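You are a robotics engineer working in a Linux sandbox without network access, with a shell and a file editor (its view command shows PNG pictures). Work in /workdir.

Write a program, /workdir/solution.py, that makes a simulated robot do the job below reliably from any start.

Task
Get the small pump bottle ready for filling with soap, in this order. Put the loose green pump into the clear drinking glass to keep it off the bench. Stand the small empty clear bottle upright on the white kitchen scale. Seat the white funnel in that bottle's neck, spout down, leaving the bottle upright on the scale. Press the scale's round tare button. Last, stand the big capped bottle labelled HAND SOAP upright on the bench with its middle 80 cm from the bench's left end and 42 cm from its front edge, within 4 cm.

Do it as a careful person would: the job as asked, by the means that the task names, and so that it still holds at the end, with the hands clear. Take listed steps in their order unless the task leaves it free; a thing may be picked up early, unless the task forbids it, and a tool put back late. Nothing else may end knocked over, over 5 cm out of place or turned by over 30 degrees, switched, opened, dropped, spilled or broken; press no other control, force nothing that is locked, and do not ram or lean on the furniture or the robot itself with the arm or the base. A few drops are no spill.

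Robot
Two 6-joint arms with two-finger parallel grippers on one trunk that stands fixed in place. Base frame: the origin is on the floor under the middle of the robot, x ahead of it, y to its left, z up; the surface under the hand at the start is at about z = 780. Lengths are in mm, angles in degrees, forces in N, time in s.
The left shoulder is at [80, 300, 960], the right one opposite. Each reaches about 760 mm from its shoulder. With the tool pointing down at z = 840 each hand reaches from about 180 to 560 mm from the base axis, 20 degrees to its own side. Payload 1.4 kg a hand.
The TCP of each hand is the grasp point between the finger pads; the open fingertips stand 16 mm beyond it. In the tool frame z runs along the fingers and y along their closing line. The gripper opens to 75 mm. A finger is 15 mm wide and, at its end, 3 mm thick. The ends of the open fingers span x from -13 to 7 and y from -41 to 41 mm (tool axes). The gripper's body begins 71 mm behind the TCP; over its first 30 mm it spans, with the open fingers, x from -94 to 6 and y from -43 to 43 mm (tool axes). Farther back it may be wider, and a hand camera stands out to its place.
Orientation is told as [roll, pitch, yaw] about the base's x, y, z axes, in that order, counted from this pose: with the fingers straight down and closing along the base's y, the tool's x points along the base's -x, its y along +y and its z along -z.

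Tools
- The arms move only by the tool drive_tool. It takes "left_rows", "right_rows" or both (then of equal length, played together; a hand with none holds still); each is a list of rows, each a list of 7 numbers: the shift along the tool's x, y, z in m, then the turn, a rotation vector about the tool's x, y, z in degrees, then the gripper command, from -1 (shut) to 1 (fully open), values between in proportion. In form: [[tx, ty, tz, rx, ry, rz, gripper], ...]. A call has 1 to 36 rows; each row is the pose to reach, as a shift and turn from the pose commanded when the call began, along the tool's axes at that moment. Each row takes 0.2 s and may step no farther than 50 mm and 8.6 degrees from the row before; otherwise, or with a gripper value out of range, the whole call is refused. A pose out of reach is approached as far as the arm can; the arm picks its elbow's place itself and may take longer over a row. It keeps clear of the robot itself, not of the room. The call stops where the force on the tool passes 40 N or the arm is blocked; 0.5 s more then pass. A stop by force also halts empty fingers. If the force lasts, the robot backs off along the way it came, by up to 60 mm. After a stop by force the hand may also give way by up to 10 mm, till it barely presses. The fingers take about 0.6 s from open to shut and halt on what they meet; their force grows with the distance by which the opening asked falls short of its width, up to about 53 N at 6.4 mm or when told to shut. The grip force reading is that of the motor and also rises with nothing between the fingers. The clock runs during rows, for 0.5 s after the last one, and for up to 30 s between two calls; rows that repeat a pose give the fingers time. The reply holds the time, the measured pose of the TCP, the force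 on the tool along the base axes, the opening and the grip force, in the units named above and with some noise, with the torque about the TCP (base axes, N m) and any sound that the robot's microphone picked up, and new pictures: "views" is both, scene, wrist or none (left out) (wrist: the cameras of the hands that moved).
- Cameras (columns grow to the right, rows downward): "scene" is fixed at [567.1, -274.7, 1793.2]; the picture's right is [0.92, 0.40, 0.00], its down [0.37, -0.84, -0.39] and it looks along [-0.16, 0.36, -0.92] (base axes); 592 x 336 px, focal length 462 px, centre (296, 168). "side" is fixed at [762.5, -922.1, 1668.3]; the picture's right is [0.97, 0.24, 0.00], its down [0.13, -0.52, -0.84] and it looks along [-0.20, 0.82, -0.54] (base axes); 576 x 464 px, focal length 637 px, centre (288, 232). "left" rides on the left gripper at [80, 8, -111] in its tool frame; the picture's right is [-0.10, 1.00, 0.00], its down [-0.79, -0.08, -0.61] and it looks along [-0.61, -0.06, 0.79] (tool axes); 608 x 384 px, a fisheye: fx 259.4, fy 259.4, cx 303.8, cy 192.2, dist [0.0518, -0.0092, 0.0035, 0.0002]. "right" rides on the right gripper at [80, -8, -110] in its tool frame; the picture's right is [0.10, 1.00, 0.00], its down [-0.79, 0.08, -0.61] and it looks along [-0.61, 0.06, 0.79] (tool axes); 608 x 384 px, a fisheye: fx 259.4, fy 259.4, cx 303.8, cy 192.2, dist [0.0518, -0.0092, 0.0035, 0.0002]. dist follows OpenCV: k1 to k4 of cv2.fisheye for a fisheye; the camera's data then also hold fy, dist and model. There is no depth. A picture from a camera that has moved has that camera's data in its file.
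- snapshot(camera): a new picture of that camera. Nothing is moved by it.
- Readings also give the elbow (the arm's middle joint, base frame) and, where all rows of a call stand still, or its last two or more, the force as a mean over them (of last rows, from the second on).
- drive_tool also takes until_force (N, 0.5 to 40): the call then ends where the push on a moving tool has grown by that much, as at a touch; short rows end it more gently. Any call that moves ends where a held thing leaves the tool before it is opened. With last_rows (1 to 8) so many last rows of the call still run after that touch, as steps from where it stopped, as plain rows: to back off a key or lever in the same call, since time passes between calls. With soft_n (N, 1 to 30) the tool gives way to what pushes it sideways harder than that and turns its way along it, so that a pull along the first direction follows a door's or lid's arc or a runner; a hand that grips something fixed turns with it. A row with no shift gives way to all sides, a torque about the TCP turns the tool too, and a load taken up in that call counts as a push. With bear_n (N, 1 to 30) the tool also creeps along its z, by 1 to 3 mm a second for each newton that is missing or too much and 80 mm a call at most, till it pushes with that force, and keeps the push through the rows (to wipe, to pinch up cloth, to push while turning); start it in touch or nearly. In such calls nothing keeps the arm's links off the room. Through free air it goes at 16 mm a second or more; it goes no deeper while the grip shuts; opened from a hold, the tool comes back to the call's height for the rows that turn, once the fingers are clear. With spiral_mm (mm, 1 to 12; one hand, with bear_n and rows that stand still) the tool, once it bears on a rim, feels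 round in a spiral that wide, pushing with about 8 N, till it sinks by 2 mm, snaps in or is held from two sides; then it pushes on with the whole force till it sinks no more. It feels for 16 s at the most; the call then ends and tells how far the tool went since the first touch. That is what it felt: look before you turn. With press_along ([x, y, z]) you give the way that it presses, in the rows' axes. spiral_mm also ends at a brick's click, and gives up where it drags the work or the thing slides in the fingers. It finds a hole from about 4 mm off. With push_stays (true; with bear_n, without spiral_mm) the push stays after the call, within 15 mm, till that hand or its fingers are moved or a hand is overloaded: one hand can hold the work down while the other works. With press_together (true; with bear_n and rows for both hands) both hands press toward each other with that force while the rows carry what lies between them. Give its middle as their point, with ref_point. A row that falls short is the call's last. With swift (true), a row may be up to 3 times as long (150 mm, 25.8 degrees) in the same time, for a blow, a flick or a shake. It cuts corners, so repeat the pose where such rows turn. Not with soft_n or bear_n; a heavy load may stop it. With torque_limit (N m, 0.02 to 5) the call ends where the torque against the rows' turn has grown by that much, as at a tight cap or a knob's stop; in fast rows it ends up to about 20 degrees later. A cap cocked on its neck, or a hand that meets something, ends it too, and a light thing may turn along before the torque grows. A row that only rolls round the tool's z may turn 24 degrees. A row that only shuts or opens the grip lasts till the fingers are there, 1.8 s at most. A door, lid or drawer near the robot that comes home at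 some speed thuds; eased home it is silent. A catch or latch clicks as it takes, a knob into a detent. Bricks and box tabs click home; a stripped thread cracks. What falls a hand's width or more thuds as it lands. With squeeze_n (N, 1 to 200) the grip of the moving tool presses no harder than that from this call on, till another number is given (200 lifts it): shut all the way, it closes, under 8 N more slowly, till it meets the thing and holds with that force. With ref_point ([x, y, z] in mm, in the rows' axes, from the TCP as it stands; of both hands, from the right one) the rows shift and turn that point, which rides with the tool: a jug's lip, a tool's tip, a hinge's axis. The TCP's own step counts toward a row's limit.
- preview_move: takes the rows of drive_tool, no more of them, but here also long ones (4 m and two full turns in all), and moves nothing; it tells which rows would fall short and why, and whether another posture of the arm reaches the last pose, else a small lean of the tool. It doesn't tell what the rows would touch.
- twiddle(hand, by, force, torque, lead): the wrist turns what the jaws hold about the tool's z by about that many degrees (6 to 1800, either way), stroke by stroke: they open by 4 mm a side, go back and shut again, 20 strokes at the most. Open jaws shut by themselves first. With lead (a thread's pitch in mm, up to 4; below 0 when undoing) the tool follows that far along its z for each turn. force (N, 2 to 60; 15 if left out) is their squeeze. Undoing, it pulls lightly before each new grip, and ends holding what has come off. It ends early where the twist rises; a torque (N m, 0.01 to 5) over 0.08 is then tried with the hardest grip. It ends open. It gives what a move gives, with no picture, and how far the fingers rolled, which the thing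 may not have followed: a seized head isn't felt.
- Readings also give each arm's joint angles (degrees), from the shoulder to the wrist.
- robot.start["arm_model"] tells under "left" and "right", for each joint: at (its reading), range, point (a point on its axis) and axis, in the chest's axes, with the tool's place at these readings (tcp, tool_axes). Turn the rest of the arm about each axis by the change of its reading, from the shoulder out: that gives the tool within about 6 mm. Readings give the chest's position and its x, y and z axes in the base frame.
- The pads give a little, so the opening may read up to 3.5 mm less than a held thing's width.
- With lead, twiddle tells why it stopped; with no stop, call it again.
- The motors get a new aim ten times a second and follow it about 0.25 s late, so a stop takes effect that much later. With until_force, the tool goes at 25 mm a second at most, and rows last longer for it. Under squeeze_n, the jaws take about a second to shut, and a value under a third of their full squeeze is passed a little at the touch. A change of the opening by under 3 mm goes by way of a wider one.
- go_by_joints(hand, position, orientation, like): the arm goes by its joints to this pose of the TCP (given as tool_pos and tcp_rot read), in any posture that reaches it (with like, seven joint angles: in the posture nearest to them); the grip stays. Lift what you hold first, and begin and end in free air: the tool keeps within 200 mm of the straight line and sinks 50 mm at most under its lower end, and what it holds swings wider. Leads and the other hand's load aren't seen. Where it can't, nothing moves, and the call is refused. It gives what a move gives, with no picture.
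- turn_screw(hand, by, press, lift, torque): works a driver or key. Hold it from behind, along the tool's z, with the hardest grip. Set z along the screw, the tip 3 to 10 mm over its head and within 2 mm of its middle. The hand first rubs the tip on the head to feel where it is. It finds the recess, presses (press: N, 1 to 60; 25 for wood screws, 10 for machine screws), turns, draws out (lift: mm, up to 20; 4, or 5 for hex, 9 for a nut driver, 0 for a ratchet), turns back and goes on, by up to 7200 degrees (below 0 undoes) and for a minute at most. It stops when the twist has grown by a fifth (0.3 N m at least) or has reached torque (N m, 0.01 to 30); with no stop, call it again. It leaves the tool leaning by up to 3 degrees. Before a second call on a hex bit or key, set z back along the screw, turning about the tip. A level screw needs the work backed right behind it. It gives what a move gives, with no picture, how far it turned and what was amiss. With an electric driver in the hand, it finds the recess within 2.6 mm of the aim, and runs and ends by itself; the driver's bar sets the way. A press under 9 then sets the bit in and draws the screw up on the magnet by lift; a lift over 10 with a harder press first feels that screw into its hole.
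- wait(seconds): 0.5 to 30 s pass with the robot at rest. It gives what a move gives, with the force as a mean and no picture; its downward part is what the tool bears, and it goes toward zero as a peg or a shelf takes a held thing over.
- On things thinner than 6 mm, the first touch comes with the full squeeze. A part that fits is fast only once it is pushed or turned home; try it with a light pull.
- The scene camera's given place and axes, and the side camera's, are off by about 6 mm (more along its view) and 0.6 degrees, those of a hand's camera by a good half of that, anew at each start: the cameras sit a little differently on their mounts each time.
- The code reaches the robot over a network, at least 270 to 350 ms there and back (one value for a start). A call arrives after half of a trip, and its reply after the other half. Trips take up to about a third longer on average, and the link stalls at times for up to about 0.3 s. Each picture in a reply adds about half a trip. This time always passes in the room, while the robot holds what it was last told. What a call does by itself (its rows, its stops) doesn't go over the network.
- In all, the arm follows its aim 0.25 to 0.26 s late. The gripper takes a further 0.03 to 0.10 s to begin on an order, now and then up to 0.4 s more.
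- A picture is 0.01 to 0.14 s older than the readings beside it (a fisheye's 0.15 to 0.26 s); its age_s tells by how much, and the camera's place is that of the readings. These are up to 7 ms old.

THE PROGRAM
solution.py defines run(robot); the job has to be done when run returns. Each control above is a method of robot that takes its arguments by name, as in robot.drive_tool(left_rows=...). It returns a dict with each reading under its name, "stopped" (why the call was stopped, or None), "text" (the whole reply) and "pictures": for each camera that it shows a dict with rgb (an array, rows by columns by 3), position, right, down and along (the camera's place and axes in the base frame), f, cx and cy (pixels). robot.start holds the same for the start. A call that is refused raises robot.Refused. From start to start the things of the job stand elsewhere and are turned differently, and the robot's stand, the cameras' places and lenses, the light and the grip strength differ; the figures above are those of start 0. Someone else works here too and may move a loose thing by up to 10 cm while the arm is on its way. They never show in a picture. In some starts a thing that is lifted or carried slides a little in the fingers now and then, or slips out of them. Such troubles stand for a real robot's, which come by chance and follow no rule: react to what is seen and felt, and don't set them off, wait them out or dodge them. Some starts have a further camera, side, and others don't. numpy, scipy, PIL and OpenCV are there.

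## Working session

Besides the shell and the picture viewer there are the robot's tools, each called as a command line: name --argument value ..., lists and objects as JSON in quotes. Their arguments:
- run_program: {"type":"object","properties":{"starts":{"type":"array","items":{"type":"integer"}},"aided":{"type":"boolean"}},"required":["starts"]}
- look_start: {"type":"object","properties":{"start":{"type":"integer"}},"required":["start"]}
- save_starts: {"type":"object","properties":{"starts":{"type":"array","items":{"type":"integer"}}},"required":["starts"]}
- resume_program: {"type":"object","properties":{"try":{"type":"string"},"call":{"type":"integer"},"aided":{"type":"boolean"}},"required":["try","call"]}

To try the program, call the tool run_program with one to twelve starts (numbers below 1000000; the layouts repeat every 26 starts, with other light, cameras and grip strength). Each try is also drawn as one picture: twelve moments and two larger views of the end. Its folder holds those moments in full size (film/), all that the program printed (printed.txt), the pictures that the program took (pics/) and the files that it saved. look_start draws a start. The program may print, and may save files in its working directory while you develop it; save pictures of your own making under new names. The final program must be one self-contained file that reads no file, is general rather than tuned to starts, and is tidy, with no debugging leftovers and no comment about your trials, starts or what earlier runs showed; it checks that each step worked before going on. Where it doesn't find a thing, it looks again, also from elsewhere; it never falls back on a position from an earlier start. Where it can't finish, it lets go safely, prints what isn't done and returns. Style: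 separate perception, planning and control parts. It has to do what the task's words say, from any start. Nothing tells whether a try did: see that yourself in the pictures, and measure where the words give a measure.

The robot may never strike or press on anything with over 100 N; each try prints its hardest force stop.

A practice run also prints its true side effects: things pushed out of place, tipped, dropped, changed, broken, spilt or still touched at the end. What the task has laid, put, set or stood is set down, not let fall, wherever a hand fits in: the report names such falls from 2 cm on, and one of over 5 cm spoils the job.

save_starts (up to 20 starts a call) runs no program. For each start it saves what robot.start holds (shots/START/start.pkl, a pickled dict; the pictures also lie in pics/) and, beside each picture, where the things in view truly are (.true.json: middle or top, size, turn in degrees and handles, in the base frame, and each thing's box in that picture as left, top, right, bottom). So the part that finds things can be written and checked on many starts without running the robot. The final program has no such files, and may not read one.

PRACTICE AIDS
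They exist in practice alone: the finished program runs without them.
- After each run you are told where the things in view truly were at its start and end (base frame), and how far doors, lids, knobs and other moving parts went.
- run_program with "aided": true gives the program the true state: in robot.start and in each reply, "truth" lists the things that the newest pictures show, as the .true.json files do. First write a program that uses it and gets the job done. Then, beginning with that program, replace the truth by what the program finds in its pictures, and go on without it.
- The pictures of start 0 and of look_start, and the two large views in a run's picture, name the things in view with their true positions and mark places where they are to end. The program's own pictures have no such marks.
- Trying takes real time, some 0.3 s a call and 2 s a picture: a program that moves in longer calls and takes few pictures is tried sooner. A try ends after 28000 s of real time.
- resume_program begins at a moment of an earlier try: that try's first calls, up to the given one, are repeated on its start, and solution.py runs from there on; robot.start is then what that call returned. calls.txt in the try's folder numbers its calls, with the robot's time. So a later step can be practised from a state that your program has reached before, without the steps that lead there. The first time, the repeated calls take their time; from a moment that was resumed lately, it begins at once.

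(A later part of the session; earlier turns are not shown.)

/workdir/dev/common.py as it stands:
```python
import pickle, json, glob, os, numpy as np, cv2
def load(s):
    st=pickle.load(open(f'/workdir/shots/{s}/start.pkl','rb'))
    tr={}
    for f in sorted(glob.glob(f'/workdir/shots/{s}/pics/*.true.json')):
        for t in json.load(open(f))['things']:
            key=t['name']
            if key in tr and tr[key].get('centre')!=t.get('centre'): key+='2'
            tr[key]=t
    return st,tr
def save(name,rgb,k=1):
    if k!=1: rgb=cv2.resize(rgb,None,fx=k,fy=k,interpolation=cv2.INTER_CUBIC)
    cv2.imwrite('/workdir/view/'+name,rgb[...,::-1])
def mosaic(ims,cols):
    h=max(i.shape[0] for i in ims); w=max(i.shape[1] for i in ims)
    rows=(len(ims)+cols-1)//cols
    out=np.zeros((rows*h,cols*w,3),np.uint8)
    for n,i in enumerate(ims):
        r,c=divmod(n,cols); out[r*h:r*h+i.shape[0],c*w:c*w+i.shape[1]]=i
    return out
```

View /workdir/view/m1.png

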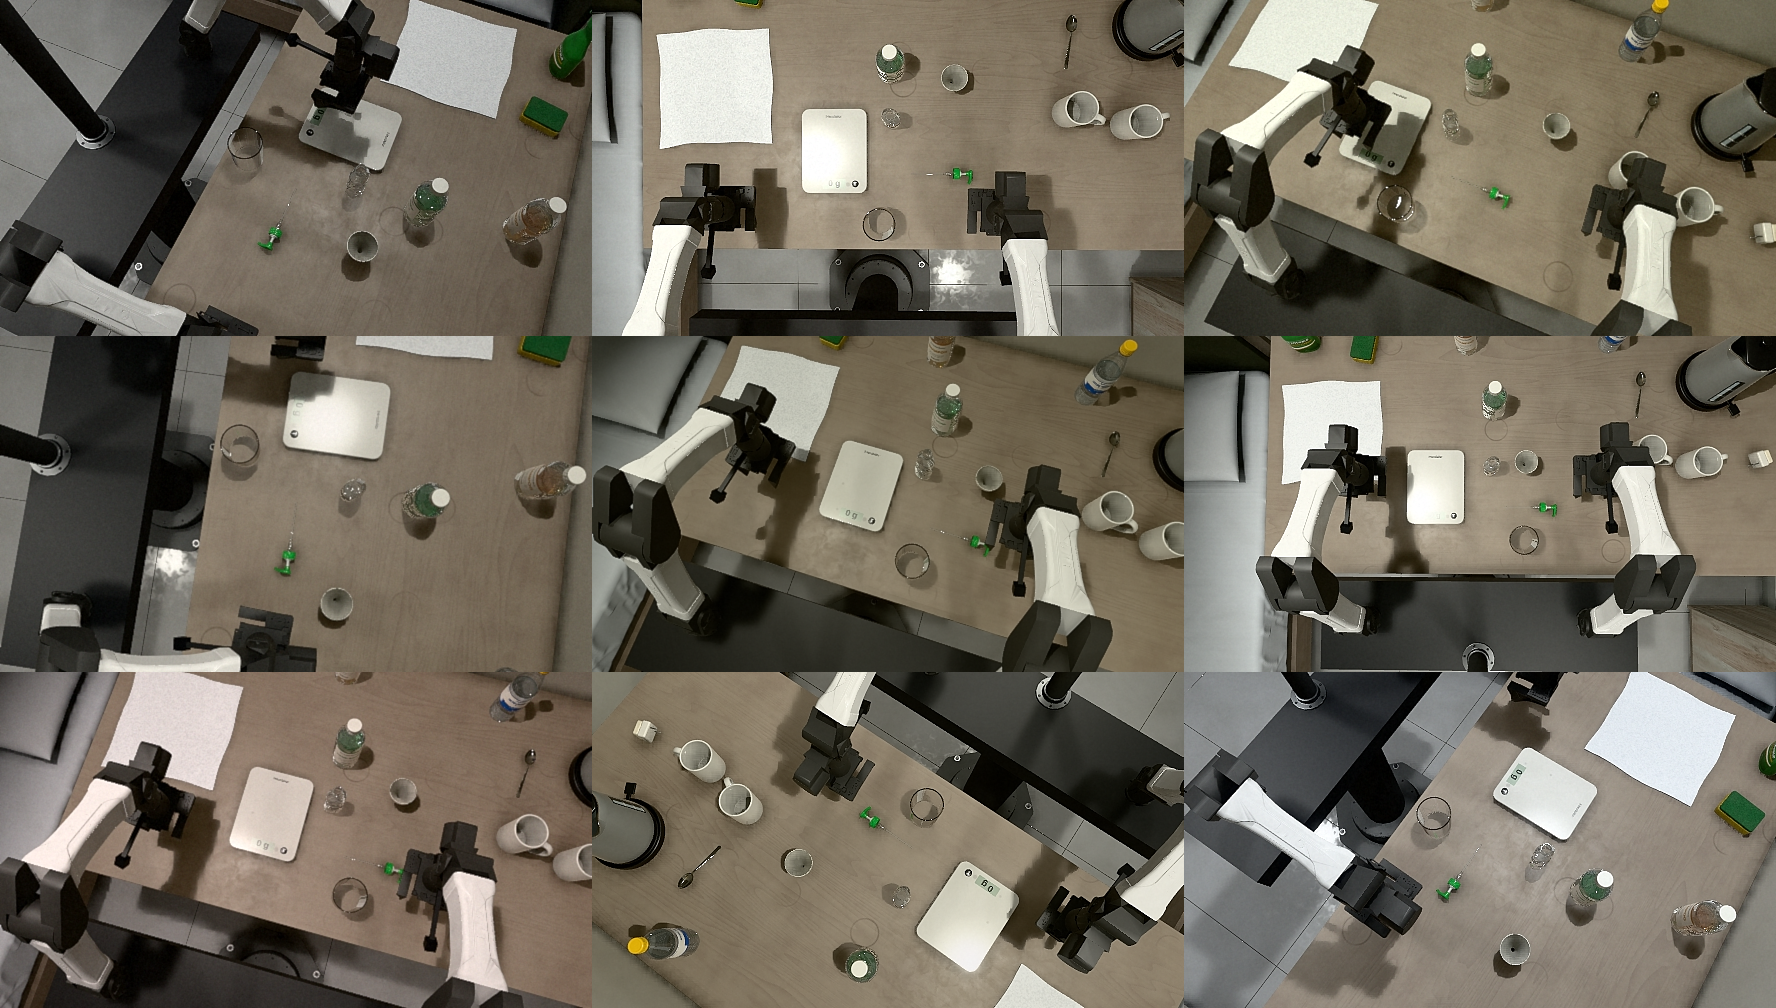

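View /workdir/view/m2.png

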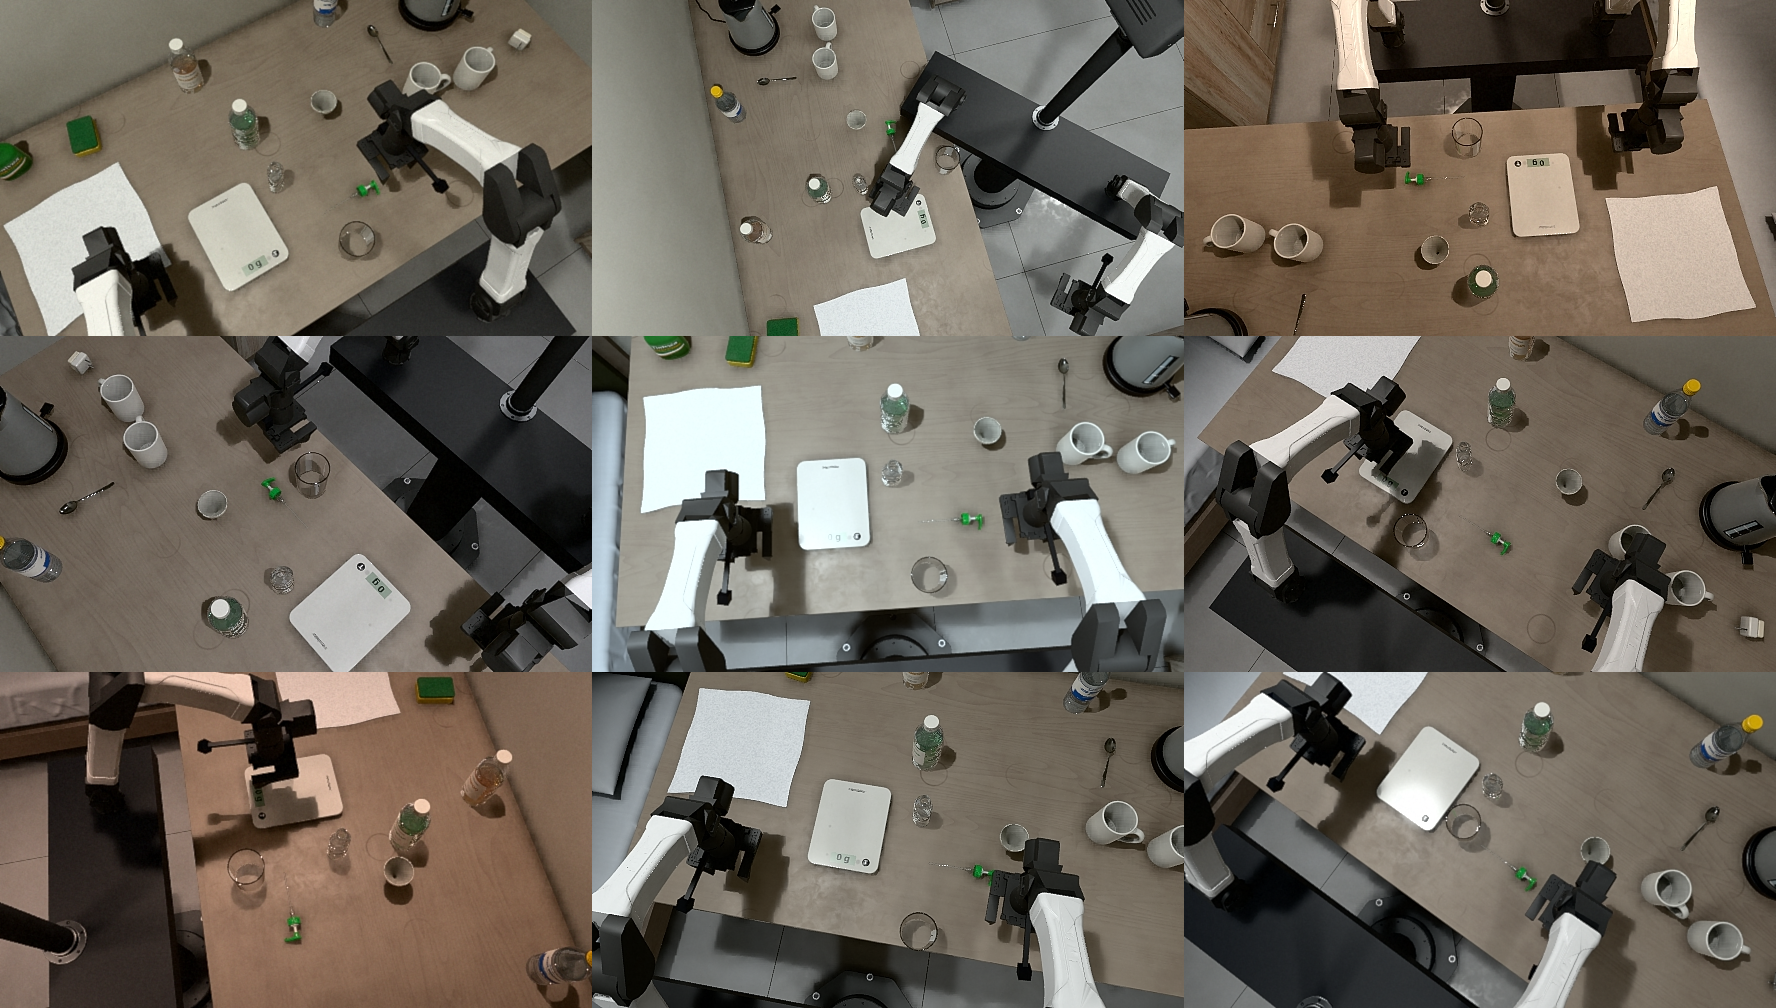

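View /workdir/view/a.png

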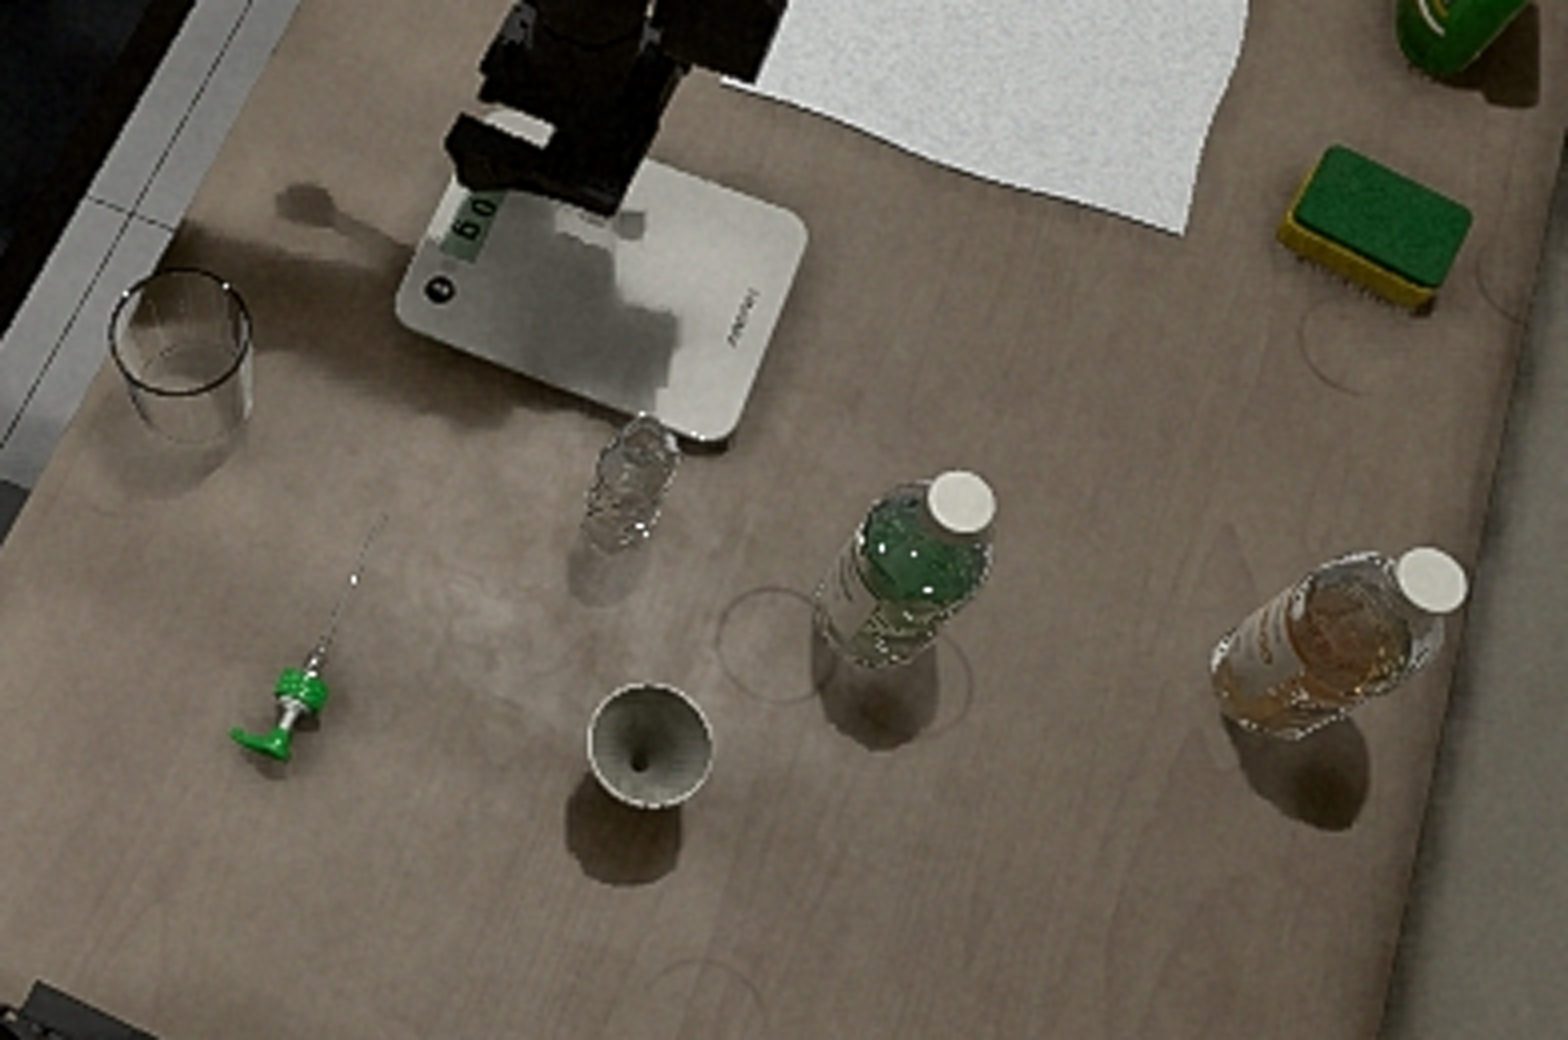

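View /workdir/view/b.png

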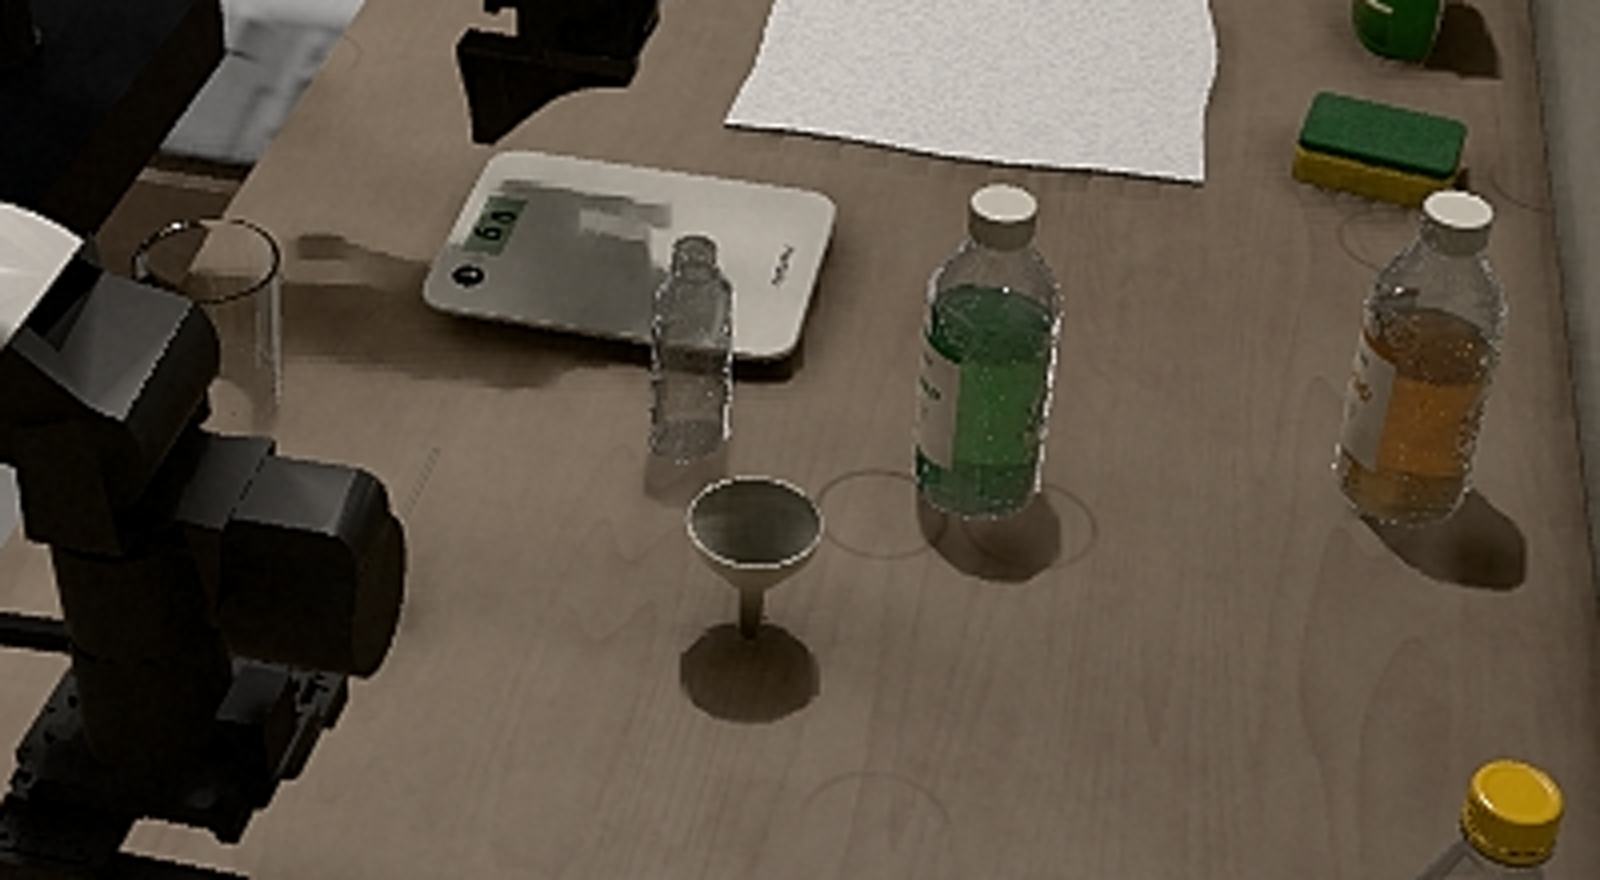

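save_starts --starts '[20,21,22,23,24,25,26,27,28,29,30,31,32,33,34,35,36,37,38,39]'

```text
shots/20: start.pkl, pics/000_scene.true.json, pics/000_right.true.json, pics/000_left.true.json, pics/000_side.true.json
shots/21: start.pkl, pics/000_scene.true.json, pics/000_right.true.json, pics/000_left.true.json, pics/000_side.true.json
shots/22: start.pkl, pics/000_scene.true.json, pics/000_right.true.json, pics/000_left.true.json, pics/000_side.true.json
shots/23: start.pkl, pics/000_scene.true.json, pics/000_right.true.json, pics/000_left.true.json, pics/000_side.true.json
shots/24: start.pkl, pics/000_scene.true.json, pics/000_right.true.json, pics/000_left.true.json, pics/000_side.true.json
shots/25: start.pkl, pics/000_scene.true.json, pics/000_right.true.json, pics/000_left.true.json, pics/000_side.true.json
shots/26: start.pkl, pics/000_scene.true.json, pics/000_right.true.json, pics/000_left.true.json, pics/000_side.true.json
shots/27: start.pkl, pics/000_scene.true.json, pics/000_right.true.json, pics/000_left.true.json, pics/000_side.true.json
shots/28: start.pkl, pics/000_scene.true.json, pics/000_right.true.json, pics/000_left.true.json, pics/000_side.true.json
shots/29: start.pkl, pics/000_scene.true.json, pics/000_right.true.json, pics/000_left.true.json, pics/000_side.true.json
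shots/30: start.pkl, pics/000_scene.true.json, pics/000_right.true.json, pics/000_left.true.json, pics/000_side.true.json
shots/31: start.pkl, pics/000_scene.true.json, pics/000_right.true.json, pics/000_left.true.json, pics/000_side.true.json
shots/32: start.pkl, pics/000_scene.true.json, pics/000_right.true.json, pics/000_left.true.json, pics/000_side.true.json
shots/33: start.pkl, pics/000_scene.true.json, pics/000_right.true.json, pics/000_left.true.json, pics/000_side.true.json
shots/34: start.pkl, pics/000_scene.true.json, pics/000_right.true.json, pics/000_left.true.json, pics/000_side.true.json
shots/35: start.pkl, pics/000_scene.true.json, pics/000_right.true.json, pics/000_left.true.json, pics/000_side.true.json
shots/36: start.pkl, pics/000_scene.true.json, pics/000_right.true.json, pics/000_left.true.json, pics/000_side.true.json
shots/37: start.pkl, pics/000_scene.true.json, pics/000_right.true.json, pics/000_left.true.json, pics/000_side.true.json
shots/38: start.pkl, pics/000_scene.true.json, pics/000_right.true.json, pics/000_left.true.json, pics/000_side.true.json
shots/39: start.pkl, pics/000_scene.true.json, pics/000_right.true.json, pics/000_left.true.json, pics/000_side.true.json
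```

```bash
cd /workdir/dev; python3 -c "
from common import *
np.set_printoptions(suppress=True,precision=0)
for s in range(40):
    st,tr=load(s)
    b=tr['bench']; a=np.radians(b['yaw']+90); R=np.array([[np.cos(a),-np.sin(a)],[np.sin(a),np.cos(a)]]); c=np.array(b['top'][:2])
    f=lambda n:(R.T@(np.array(tr[n]['centre'][:2])-c)+[730,0]).round() if n in tr else None
    g=lambda n:np.array(tr[n]['centre'][:2]) if n in tr else None
    print(s,'side' in st['pictures'],c,b['yaw'],'|',*[f(n) for n in ['green pump','tumbler','clear bottle','small funnel','kitchen scale','soap refill bottle']],'|',*[g(n) for n in ['tumbler','clear bottle','small funnel','soap refill bottle']],tr['clear bottle']['yaw'], st['pictures']['scene']['position'],st['pictures']['scene']['f'],st['pictures']['left']['f'])
ims=[load(s)[0]['pictures']['scene']['rgb'] for s in range(18,40)]
save('m1.png',mosaic(ims[:9],3)); save('m2.png',mosaic(ims[9:21],3))
"
```

```text
0 True [730.   0.] -90.0 | [420.  15.] [283. 107.] [546. 134.] [607.  -4.] [480. 280.] [701. 139.] | [283. 107.] [546. 134.] [607.  -4.] [701. 139.] 62.0 [ 567. -275. 1793.] 461.6 259.4
1 True [ 830. -200.] -90.0 | [420.  15.] [298. 160.] [559. 131.] [656. -25.] [480. 280.] [691. 132.] | [398. -40.] [659. -69.] [ 756. -225.] [791. -68.] 59.0 [ 535.  -91. 1850.] 403.5 259.4
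2 True [730.   0.] -90.0 | [420.  15.] [303. 159.] [532. 119.] [ 618. -121.] [480. 280.] [681. 105.] | [303. 159.] [532. 119.] [ 618. -121.] [681. 105.] -146.0 [ 213.  -83. 1813.] 426.9 259.4
3 True [ 780. -100.] -90.0 | [420.  15.] [290. 175.] [533. 117.] [ 531. -118.] [480. 280.] [681. 114.] | [340.  75.] [583.  17.] [ 581. -218.] [731.  14.] 38.0 [ 485.  -80. 1799.] 461.6 259.4
4 True [ 730. -200.] -90.0 | [420.  15.] [317. 100.] [565. 137.] [571. -25.] [480. 280.] [714. 121.] | [ 317. -100.] [565. -63.] [ 571. -225.] [714. -79.] -125.0 [ 195.  -82. 1754.] 381.5 259.4
5 True [ 680. -150.] -90.0 | [420.  15.] [328.  26.] [536. 114.] [546.  17.] [480. 280.] [717. 108.] | [ 278. -124.] [486. -36.] [ 496. -133.] [667. -42.] 128.0 [ 337.  -17. 1786.] 337.0 259.4
6 True [ 780. -200.] -90.0 | [420.  15.] [324.  48.] [542. 134.] [603. -19.] [480. 280.] [683. 137.] | [ 374. -152.] [592. -66.] [ 653. -219.] [733. -63.] 113.0 [ 281.  -52. 1798.] 406.5 259.4
7 True [ 780. -150.] -90.0 | [420.  15.] [328.  52.] [539. 125.] [ 612. -117.] [480. 280.] [712. 139.] | [378. -98.] [589. -25.] [ 662. -267.] [762. -11.] -169.0 [ 655.   -9. 1847.] 429.3 259.4
8 True [ 830. -150.] -90.0 | [420.  15.] [300.  63.] [559. 123.] [617. -88.] [480. 280.] [688. 118.] | [400. -87.] [659. -27.] [ 717. -238.] [788. -32.] 68.0 [ 666. -297. 1788.] 423.7 259.4
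9 True [ 730. -200.] -90.0 | [420.  15.] [318.  57.] [547. 135.] [657. -69.] [480. 280.] [697. 138.] | [ 318. -143.] [547. -65.] [ 657. -269.] [697. -62.] 134.0 [ 213.   90. 1841.] 443.3 259.4
10 True [ 481. -622.] -135.0 | [420.  14.] [271. 118.] [565. 125.] [524. -90.] [480. 280.] [697. 111.] | [ 240. -214.] [ 453. -417.] [ 272. -540.] [ 536. -520.] -109.0 [ 657. -193. 2311.] 461.6 259.4
11 True [ 780. -200.] -90.0 | [420.  15.] [325.  95.] [535. 112.] [616.   4.] [480. 280.] [697. 111.] | [ 375. -105.] [585. -88.] [ 666. -196.] [747. -89.] 82.0 [ 809.  -90. 1750.] 380.0 259.4
12 True [ 830. -200.] -90.0 | [420.  15.] [336.  -1.] [548. 139.] [554. -90.] [480. 280.] [681. 127.] | [ 436. -201.] [648. -61.] [ 654. -290.] [781. -73.] -22.0 [ 769.  121. 1801.] 461.6 259.4
13 True [ 780. -150.] -90.0 | [420.  15.] [290.  68.] [534. 132.] [ 621. -101.] [480. 280.] [685. 117.] | [340. -82.] [584. -18.] [ 671. -251.] [735. -33.] 101.0 [ 310.    8. 1843.] 442.4 259.4
14 True [730.   0.] -90.0 | [420.  15.] [317. 140.] [550. 139.] [ 629. -119.] [480. 280.] [714. 131.] | [317. 140.] [550. 139.] [ 629. -119.] [714. 131.] -157.0 [ 275.  -88. 1826.] 408.6 259.4
15 True [730.   0.] -90.0 | [420.  15.] [340.  84.] [551. 105.] [662.  16.] [480. 280.] [715. 112.] | [340.  84.] [551. 105.] [662.  16.] [715. 112.] -169.0 [ 386. -235. 1812.] 461.6 259.4
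16 True [ 830. -200.] -90.0 | [420.  15.] [253.  82.] [531. 114.] [ 498. -101.] [480. 280.] [693. 128.] | [ 353. -118.] [631. -86.] [ 598. -301.] [793. -72.] 38.0 [ 282.  -69. 1796.] 433.9 259.4
17 True [ 780. -150.] -90.0 | [420.  15.] [433. 136.] [543. 133.] [ 552. -144.] [480. 280.] [712. 128.] | [483. -14.] [593. -17.] [ 602. -294.] [762. -22.] 95.0 [ 371. -146. 1817.] 434.4 259.4
18 True [ 730. -200.] -90.0 | [420.  15.] [300.  87.] [544. 134.] [581. -11.] [480. 280.] [698. 139.] | [ 300. -113.] [544. -66.] [ 581. -211.] [698. -61.] -174.0 [ 374.  153. 1789.] 461.6 259.4
19 True [ 780. -100.] -90.0 | [420.  15.] [415. 138.] [550. 103.] [ 508. -133.] [480. 280.] [690. 110.] | [465.  38.] [600.   3.] [ 558. -233.] [740.  10.] 78.0 [ 577.  101. 1794.] 447.0 259.4
20 True [ 830. -200.] -90.0 | [420.  15.] [311.  25.] [537. 121.] [514.   3.] [480. 280.] [694. 122.] | [ 411. -175.] [637. -79.] [ 614. -197.] [794. -78.] -76.0 [ 306.   73. 1781.] 354.9 259.4
21 True [693. 410.] -45.0 | [420.  15.] [258.  94.] [565. 129.] [567.  19.] [480. 280.] [714. 118.] | [293. 143.] [485. 385.] [564. 308.] [598. 482.] 37.0 [ 466.  395. 2304.] 461.6 259.4
22 True [ 730. -100.] -90.0 | [420.  15.] [423. 136.] [539. 115.] [ 623. -111.] [480. 280.] [690. 133.] | [423.  36.] [539.  15.] [ 623. -211.] [690.  33.] -175.0 [ 450. -172. 1808.] 461.6 259.4
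23 True [780.  50.] -90.0 | [420.  15.] [271. 107.] [547. 129.] [597. -91.] [480. 280.] [715. 136.] | [321. 157.] [597. 179.] [647. -41.] [765. 186.] -117.0 [ 308.  -36. 1846.] 414.2 259.4
24 True [ 780. -150.] -90.0 | [420.  15.] [340.  71.] [560. 110.] [564. -75.] [480. 280.] [700. 101.] | [390. -79.] [610. -40.] [ 614. -225.] [750. -49.] -45.0 [ 381.   -3. 1800.] 461.6 259.4
25 True [658. 516.] -45.0 | [420.  15.] [313.  45.] [551. 107.] [ 552. -146.] [480. 280.] [707. 104.] | [331. 253.] [456. 465.] [635. 287.] [568. 573.] 64.0 [ 630.  262. 1994.] 461.6 259.4
26 True [730.   0.] -90.0 | [420.  15.] [283. 107.] [546. 134.] [607.  -4.] [480. 280.] [701. 139.] | [283. 107.] [546. 134.] [607.  -4.] [701. 139.] 62.0 [ 683.    7. 1822.] 447.2 259.4
27 True [ 830. -200.] -90.0 | [420.  15.] [298. 160.] [559. 131.] [656. -25.] [480. 280.] [691. 132.] | [398. -40.] [659. -69.] [ 756. -225.] [791. -68.] 59.0 [ 322.  219. 1791.] 461.6 259.4
28 True [730.   0.] -90.0 | [420.  15.] [303. 159.] [532. 119.] [ 618. -121.] [480. 280.] [681. 105.] | [303. 159.] [532. 119.] [ 618. -121.] [681. 105.] -146.0 [ 286. -210. 1805.] 461.6 259.4
29 True [ 780. -100.] -90.0 | [420.  15.] [290. 175.] [533. 117.] [ 531. -118.] [480. 280.] [681. 114.] | [340.  75.] [583.  17.] [ 581. -218.] [731.  14.] 38.0 [ 388.   99. 1788.] 445.0 259.4
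30 True [ 730. -200.] -90.0 | [420.  15.] [317. 100.] [565. 137.] [571. -25.] [480. 280.] [714. 121.] | [ 317. -100.] [565. -63.] [ 571. -225.] [714. -79.] -125.0 [ 286.  -49. 1784.] 369.0 259.4
31 True [ 680. -150.] -90.0 | [420.  15.] [328.  26.] [536. 114.] [546.  17.] [480. 280.] [717. 108.] | [ 278. -124.] [486. -36.] [ 496. -133.] [667. -42.] 128.0 [ 176.   35. 1752.] 406.3 259.4
32 True [ 780. -200.] -90.0 | [420.  15.] [324.  48.] [542. 134.] [603. -19.] [480. 280.] [683. 137.] | [ 374. -152.] [592. -66.] [ 653. -219.] [733. -63.] 113.0 [ 585.  -55. 1823.] 448.1 259.4
33 True [ 780. -150.] -90.0 | [420.  15.] [328.  52.] [539. 125.] [ 612. -117.] [480. 280.] [712. 139.] | [378. -98.] [589. -25.] [ 662. -267.] [762. -11.] -169.0 [ 254.  -24. 1817.] 420.7 259.4
34 True [ 830. -150.] -90.0 | [420.  15.] [300.  63.] [559. 123.] [617. -88.] [480. 280.] [688. 118.] | [400. -87.] [659. -27.] [ 717. -238.] [788. -32.] 68.0 [ 803. -221. 1781.] 403.7 259.4
35 True [ 730. -200.] -90.0 | [420.  15.] [318.  57.] [547. 135.] [657. -69.] [480. 280.] [697. 138.] | [ 318. -143.] [547. -65.] [ 657. -269.] [697. -62.] 134.0 [ 389.  104. 1870.] 461.6 259.4
36 True [ 481. -622.] -135.0 | [420.  14.] [271. 118.] [565. 125.] [524. -90.] [480. 280.] [697. 111.] | [ 240. -214.] [ 453. -417.] [ 272. -540.] [ 536. -520.] -109.0 [ 696. -331. 2296.] 461.6 259.4
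37 True [ 780. -200.] -90.0 | [420.  15.] [325.  95.] [535. 112.] [616.   4.] [480. 280.] [697. 111.] | [ 375. -105.] [585. -88.] [ 666. -196.] [747. -89.] 82.0 [ 580.  163. 1795.] 461.6 259.4
38 True [ 830. -200.] -90.0 | [420.  15.] [336.  -1.] [548. 139.] [554. -90.] [480. 280.] [681. 127.] | [ 436. -201.] [648. -61.] [ 654. -290.] [781. -73.] -22.0 [ 486.  -47. 1838.] 461.6 259.4
39 True [ 780. -150.] -90.0 | [420.  15.] [290.  68.] [534. 132.] [ 621. -101.] [480. 280.] [685. 117.] | [340. -82.] [584. -18.] [ 671. -251.] [735. -33.] 101.0 [ 614.  -10. 1856.] 461.6 259.4
```

View /workdir/view/m1.png

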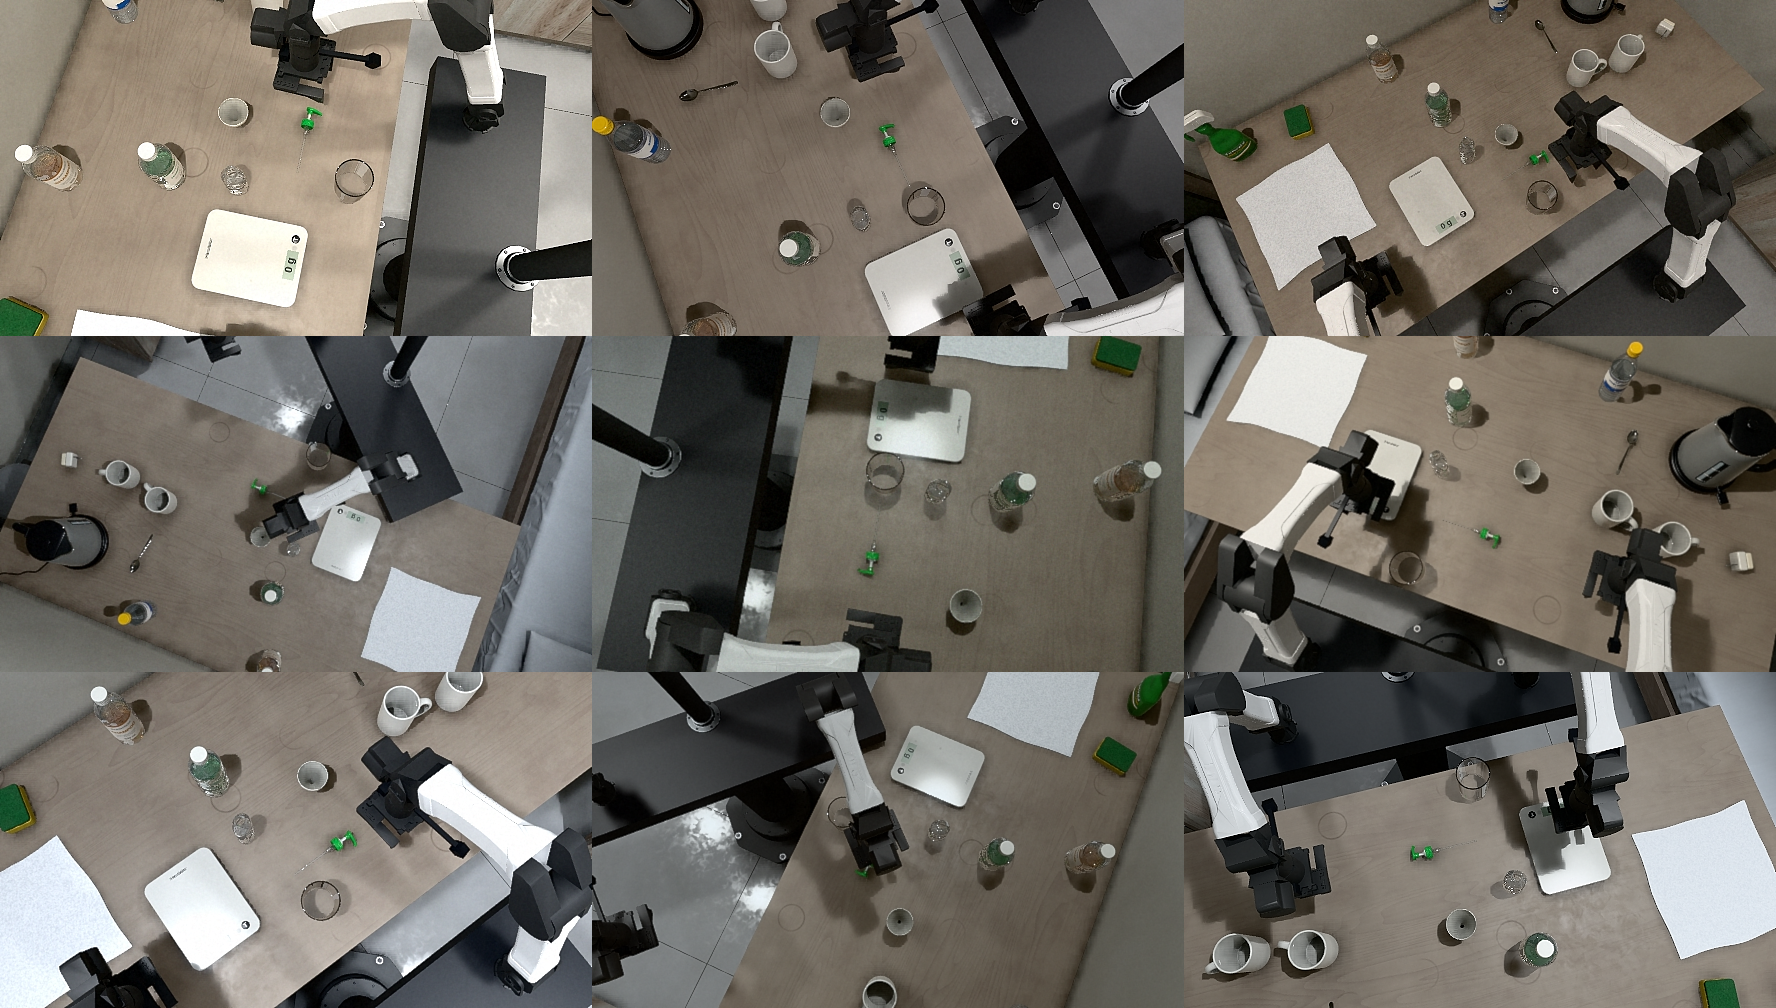

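look_start --start 25

```text
time_s: 0.0
left_tool_pos: [396.9, 302.0, 884.9]
left_tcp_rot: [0.3, -0.1, -0.1]
left_wrist_force: [-0.3, -0.1, -0.6]
left_moment: [-0.02, 0.01, -0.01]
left_width: 75.1
left_grasp_force: 0.1
left_joint angles: [-0.2, 26.7, 0.0, 93.3, 59.9, 90.3, -0.3]
left_elbow: [199.0, 299.8, 1195.9]
right_tool_pos: [397.1, -302.8, 884.1]
right_tcp_rot: [-0.4, 0.0, 0.0]
right_wrist_force: [-0.7, -0.5, 0.4]
right_moment: [-0.02, -0.03, -0.02]
right_width: 75.1
right_grasp_force: 0.1
right_joint angles: [-0.2, 26.8, 0.0, 93.3, 59.8, 90.4, -0.2]
right_elbow: [199.1, -301.1, 1195.9]
chest position: [-0.0, 0.1, 959.9]
chest axes: [[1.0, 0.0, 0.0], [0.0, 1.0, 0.0], [0.0, 0.0, 1.0]]
pictures: runs/003_start25/pics/000_scene.png, runs/003_start25/pics/000_right.png, runs/003_start25/pics/000_left.png, runs/003_start25/pics/000_side.png
```

View /workdir/runs/003_start25/pics/000_side.png

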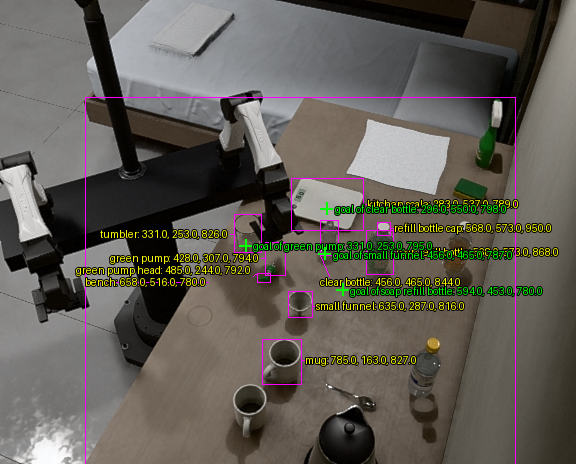

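```bash
cd /workdir/dev; python3 -c "
from common import *
ims=[load(s)[0]['pictures']['side']['rgb'] for s in [1,2,3,4,5,10]]
save('m1.png',mosaic(ims,3))
for s in range(40): print(s,load(s)[0]['pictures']['side']['position'],end=' ')
"
```

```text
0 [ 762.5 -922.1 1668.3] 1 [ 895.3  506.3 1589.1] 2 [ 793.8 -594.3 1463.5] 3 [ 714.8  604.  1471.1] 4 [ 689.7  400.2 1661.5] 5 [ 823.9  378.4 1550.3] 6 [ 499.4  493.5 1660.8] 7 [ 370.1  511.4 1666.5] 8 [ 786.6  432.8 1689.4] 9 [ 874.9  516.2 1569.2] 10 [ 191.4 -933.5 1627.2] 11 [ 177.   439.1 1591.4] 12 [ 966.4 -580.6 1957.4] 13 [ 752.7  453.8 1686.5] 14 [ 744.1 -584.3 1517.6] 15 [ 786.9 -607.1 1465.8] 16 [ 686.4  563.8 1584.3] 17 [ 928.7  689.8 1859.5] 18 [ 880.9  465.5 1495.3] 19 [ 929.5  863.  1621.4] 20 [ 882.3  620.3 1418.4] 21 [ 656.3 -552.6 1571.6] 22 [ 882.   421.5 1555. ] 23 [ 930.5 -546.4 1472.6] 24 [ 895.2 -275.8 1651.8] 25 [1541.  -146.1 2299.1] 26 [ 715.2 -823.9 1801. ] 27 [ 867.5 -948.5 1662.5] 28 [ 841.7 -739.1 1839. ] 29 [ 908.9 -480.2 1485.6] 30 [ 756.4  571.9 1478.6] 31 [ 759.8 -339.4 1622.3] 32 [ 432.3  535.7 1622.4] 33 [ 657.4  580.  1603.5] 34 [ 975.1  471.2 1558.4] 35 [ 793.6  526.3 1608.7] 36 [ 229.3 -871.8 1704. ] 37 [ 753.5 -616.5 1462.2] 38 [ 780.6  550.1 1575.9] 39 [ 893.4 -541.6 1534.5] 
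```

View /workdir/view/m1.png

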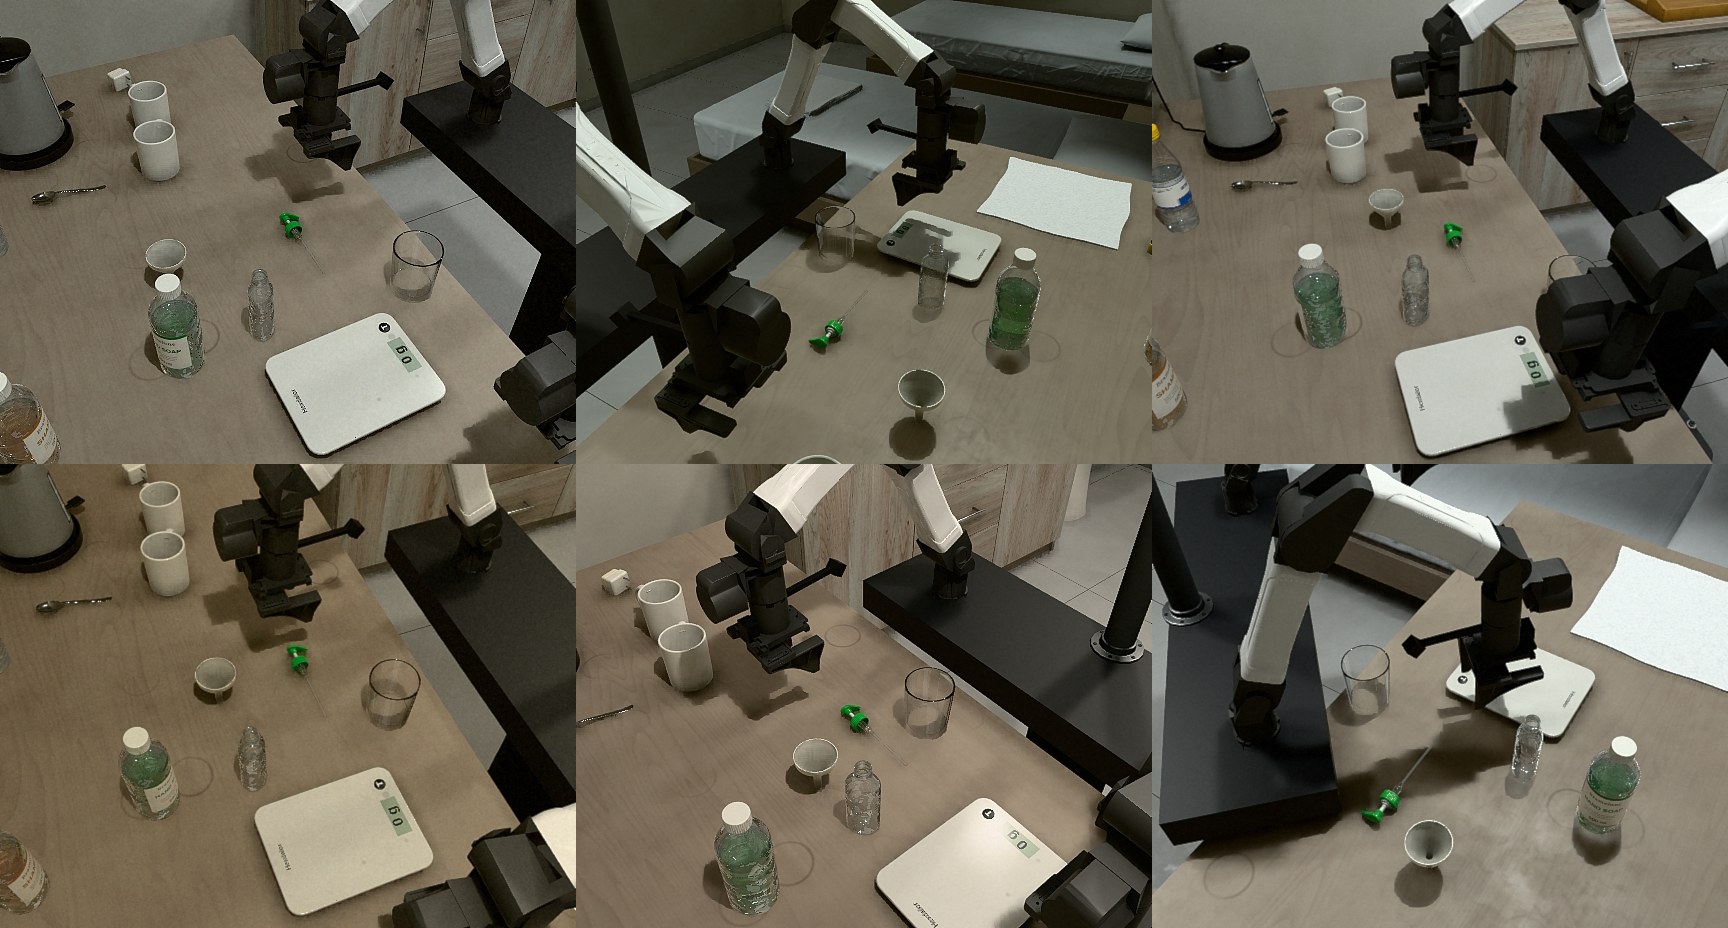

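```bash
cd /workdir/dev; cat > lib0.py <<'E'
import numpy as np, cv2, pickle, time
from scipy.spatial.transform import Rotation as Rot
DOWN=np.diag([-1.,1.,-1.])
def rpy_to_R(rpy): return Rot.from_euler('xyz',rpy,degrees=True).as_matrix()@DOWN
def R_to_rpy(R): return Rot.from_matrix(R@DOWN).as_euler('xyz',degrees=True)
def aim(heading,tilt,roll=0.):
    return (Rot.from_euler('z',heading,degrees=True)*Rot.from_euler('y',-tilt,degrees=True)).as_matrix()@DOWN@Rot.from_euler('z',roll,degrees=True).as_matrix()
class Kin:
    def __init__(s,m,chest):
        s.at=np.array(m['at']);s.pt=np.array(m['point'])+chest;s.ax=np.array(m['axis']);s.rng=np.array(m['range'])
        s.tcp=np.array(m['tcp'])+chest;s.R=Rot.from_matrix(np.array(m['tool_axes']).T).as_matrix()
    def fk(s,q,full=False):
        R=np.eye(3);t=np.zeros(3);pts=[];axs=[]
        for i in range(7):
            if i==2: continue
            a=s.ax[i]/np.linalg.norm(s.ax[i])
            pts.append(R@s.pt[i]+t);axs.append(R@a)
            Ri=Rot.from_rotvec(a*np.radians(q[i]-s.at[i])).as_matrix()
            t=t+R@(s.pt[i]-Ri@s.pt[i]);R=R@Ri
        if full: return R@s.tcp+t,R@s.R,np.array(pts),np.array(axs)
        return R@s.tcp+t,R@s.R
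LOG=[]
class Arm:
    def __init__(s,robot,side):
        s.robot=robot;s.side=side;s.last=robot.start
        s.p,s.R=s.meas();s.g=1.
    def meas(s):
        return np.array(s.last[s.side+'_tool_pos']),rpy_to_R(s.last[s.side+'_tcp_rot'])
    def move(s,p,R=None,g=None,v=35.,w=7.,views='none',hold=1,tag='',**kw):
        p=np.array(p,float);R=s.R if R is None else R;g=s.g if g is None else g
        d=s.R.T@(p-s.p);rv=Rot.from_matrix(s.R.T@R).as_rotvec(degrees=True)
        n=min(36-hold,max(1,int(np.ceil(max(np.linalg.norm(d)/v,np.linalg.norm(rv)/w)))))
        rows=[[*(d*f/1000),*(rv*f),g] for f in [(i+1)/n for i in range(n)]+[1]*hold]
        rows=[[float(x) for x in r] for r in rows]
        if views!='none': kw['views']=views
        r=s.robot.drive_tool(**{s.side+'_rows':rows},**kw)
        s.last=r;s.p,s.R,s.g=p,R,g
        mp,mR=s.meas()
        print(tag,s.side,'t',r['time_s'],'cmd',p.round(1),'err',(mp-p).round(1),Rot.from_matrix(mR@R.T).as_rotvec(degrees=True).round(1),'F',r[s.side+'_wrist_force'],'w',r[s.side+'_width'],r[s.side+'_grasp_force'],r['stopped'])
        LOG.append(dict(tag=tag,side=s.side,p=p,R=R,reply=r))
        return r
def dump():
    pickle.dump(LOG,open('log.pkl','wb'))
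E
cat > exp1.py <<'E'
def run(robot):
    np.set_printoptions(suppress=True)
    LOG.append(dict(tag='start',reply=robot.start))
    print(robot.start.keys()); print(str(robot.start.get('truth'))[:300])
    L,R=Arm(robot,'left'),Arm(robot,'right')
    print(robot.preview_move(right_rows=[[0,0,-.1,0,0,0,1],[-.3,0,-.1,0,0,0,1]])['text'])
    for a in (L,R):
        r=a.move(a.p+[0,0,120])
    print(r['text']); print(r.keys())
    r=L.move([400,300,1050],aim(0,0),views='both'); print(r['text'])
    L.move([400,150,1030],aim(-30,10),views='wrist')
    R.move([420,-42,900],aim(-90,0),views='both')
    R.move([420,-42,840],aim(-90,0),views='wrist')
    R.move([420,-42,1000],aim(0,20),views='wrist')
    L.move([350,400,1050],aim(0,20))
    R.move([500,-60,980],aim(30,30),views='wrist')
    R.move([560,-30,900],aim(30,45),views='both')
    R.move([560,-30,1000],aim(30,45),views='wrist')
    R.move([480,50,1000],aim(45,45),views='wrist')
    R.move([510,100,940],aim(45,50),views='both')
    R.move([450,0,1050],aim(45,50),views='wrist')
    R.move([400,-100,1050],aim(0,0),g=-1,views='wrist')
    R.move([400,-100,1050],aim(0,0),g=0,views='wrist',hold=4)
    R.move([400,-100,1050],aim(0,0),g=1,views='wrist',hold=4)
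    L.move([420,80,1130],aim(-90,55),views='both')
    R.move([440,-140,1050],aim(-90,0),g=1,views='both')
    R.move([440,-140,1050],aim(-90,0),g=-1,views='both',hold=4)
    R.move([440,-140,1050],aim(90,0),g=1,views='both',hold=4)
    r=robot.snapshot(camera='left'); print(r.keys(), r['text'])
    dump()
E
cat lib0.py exp1.py > ../solution.py
```

```text
(no output)
```

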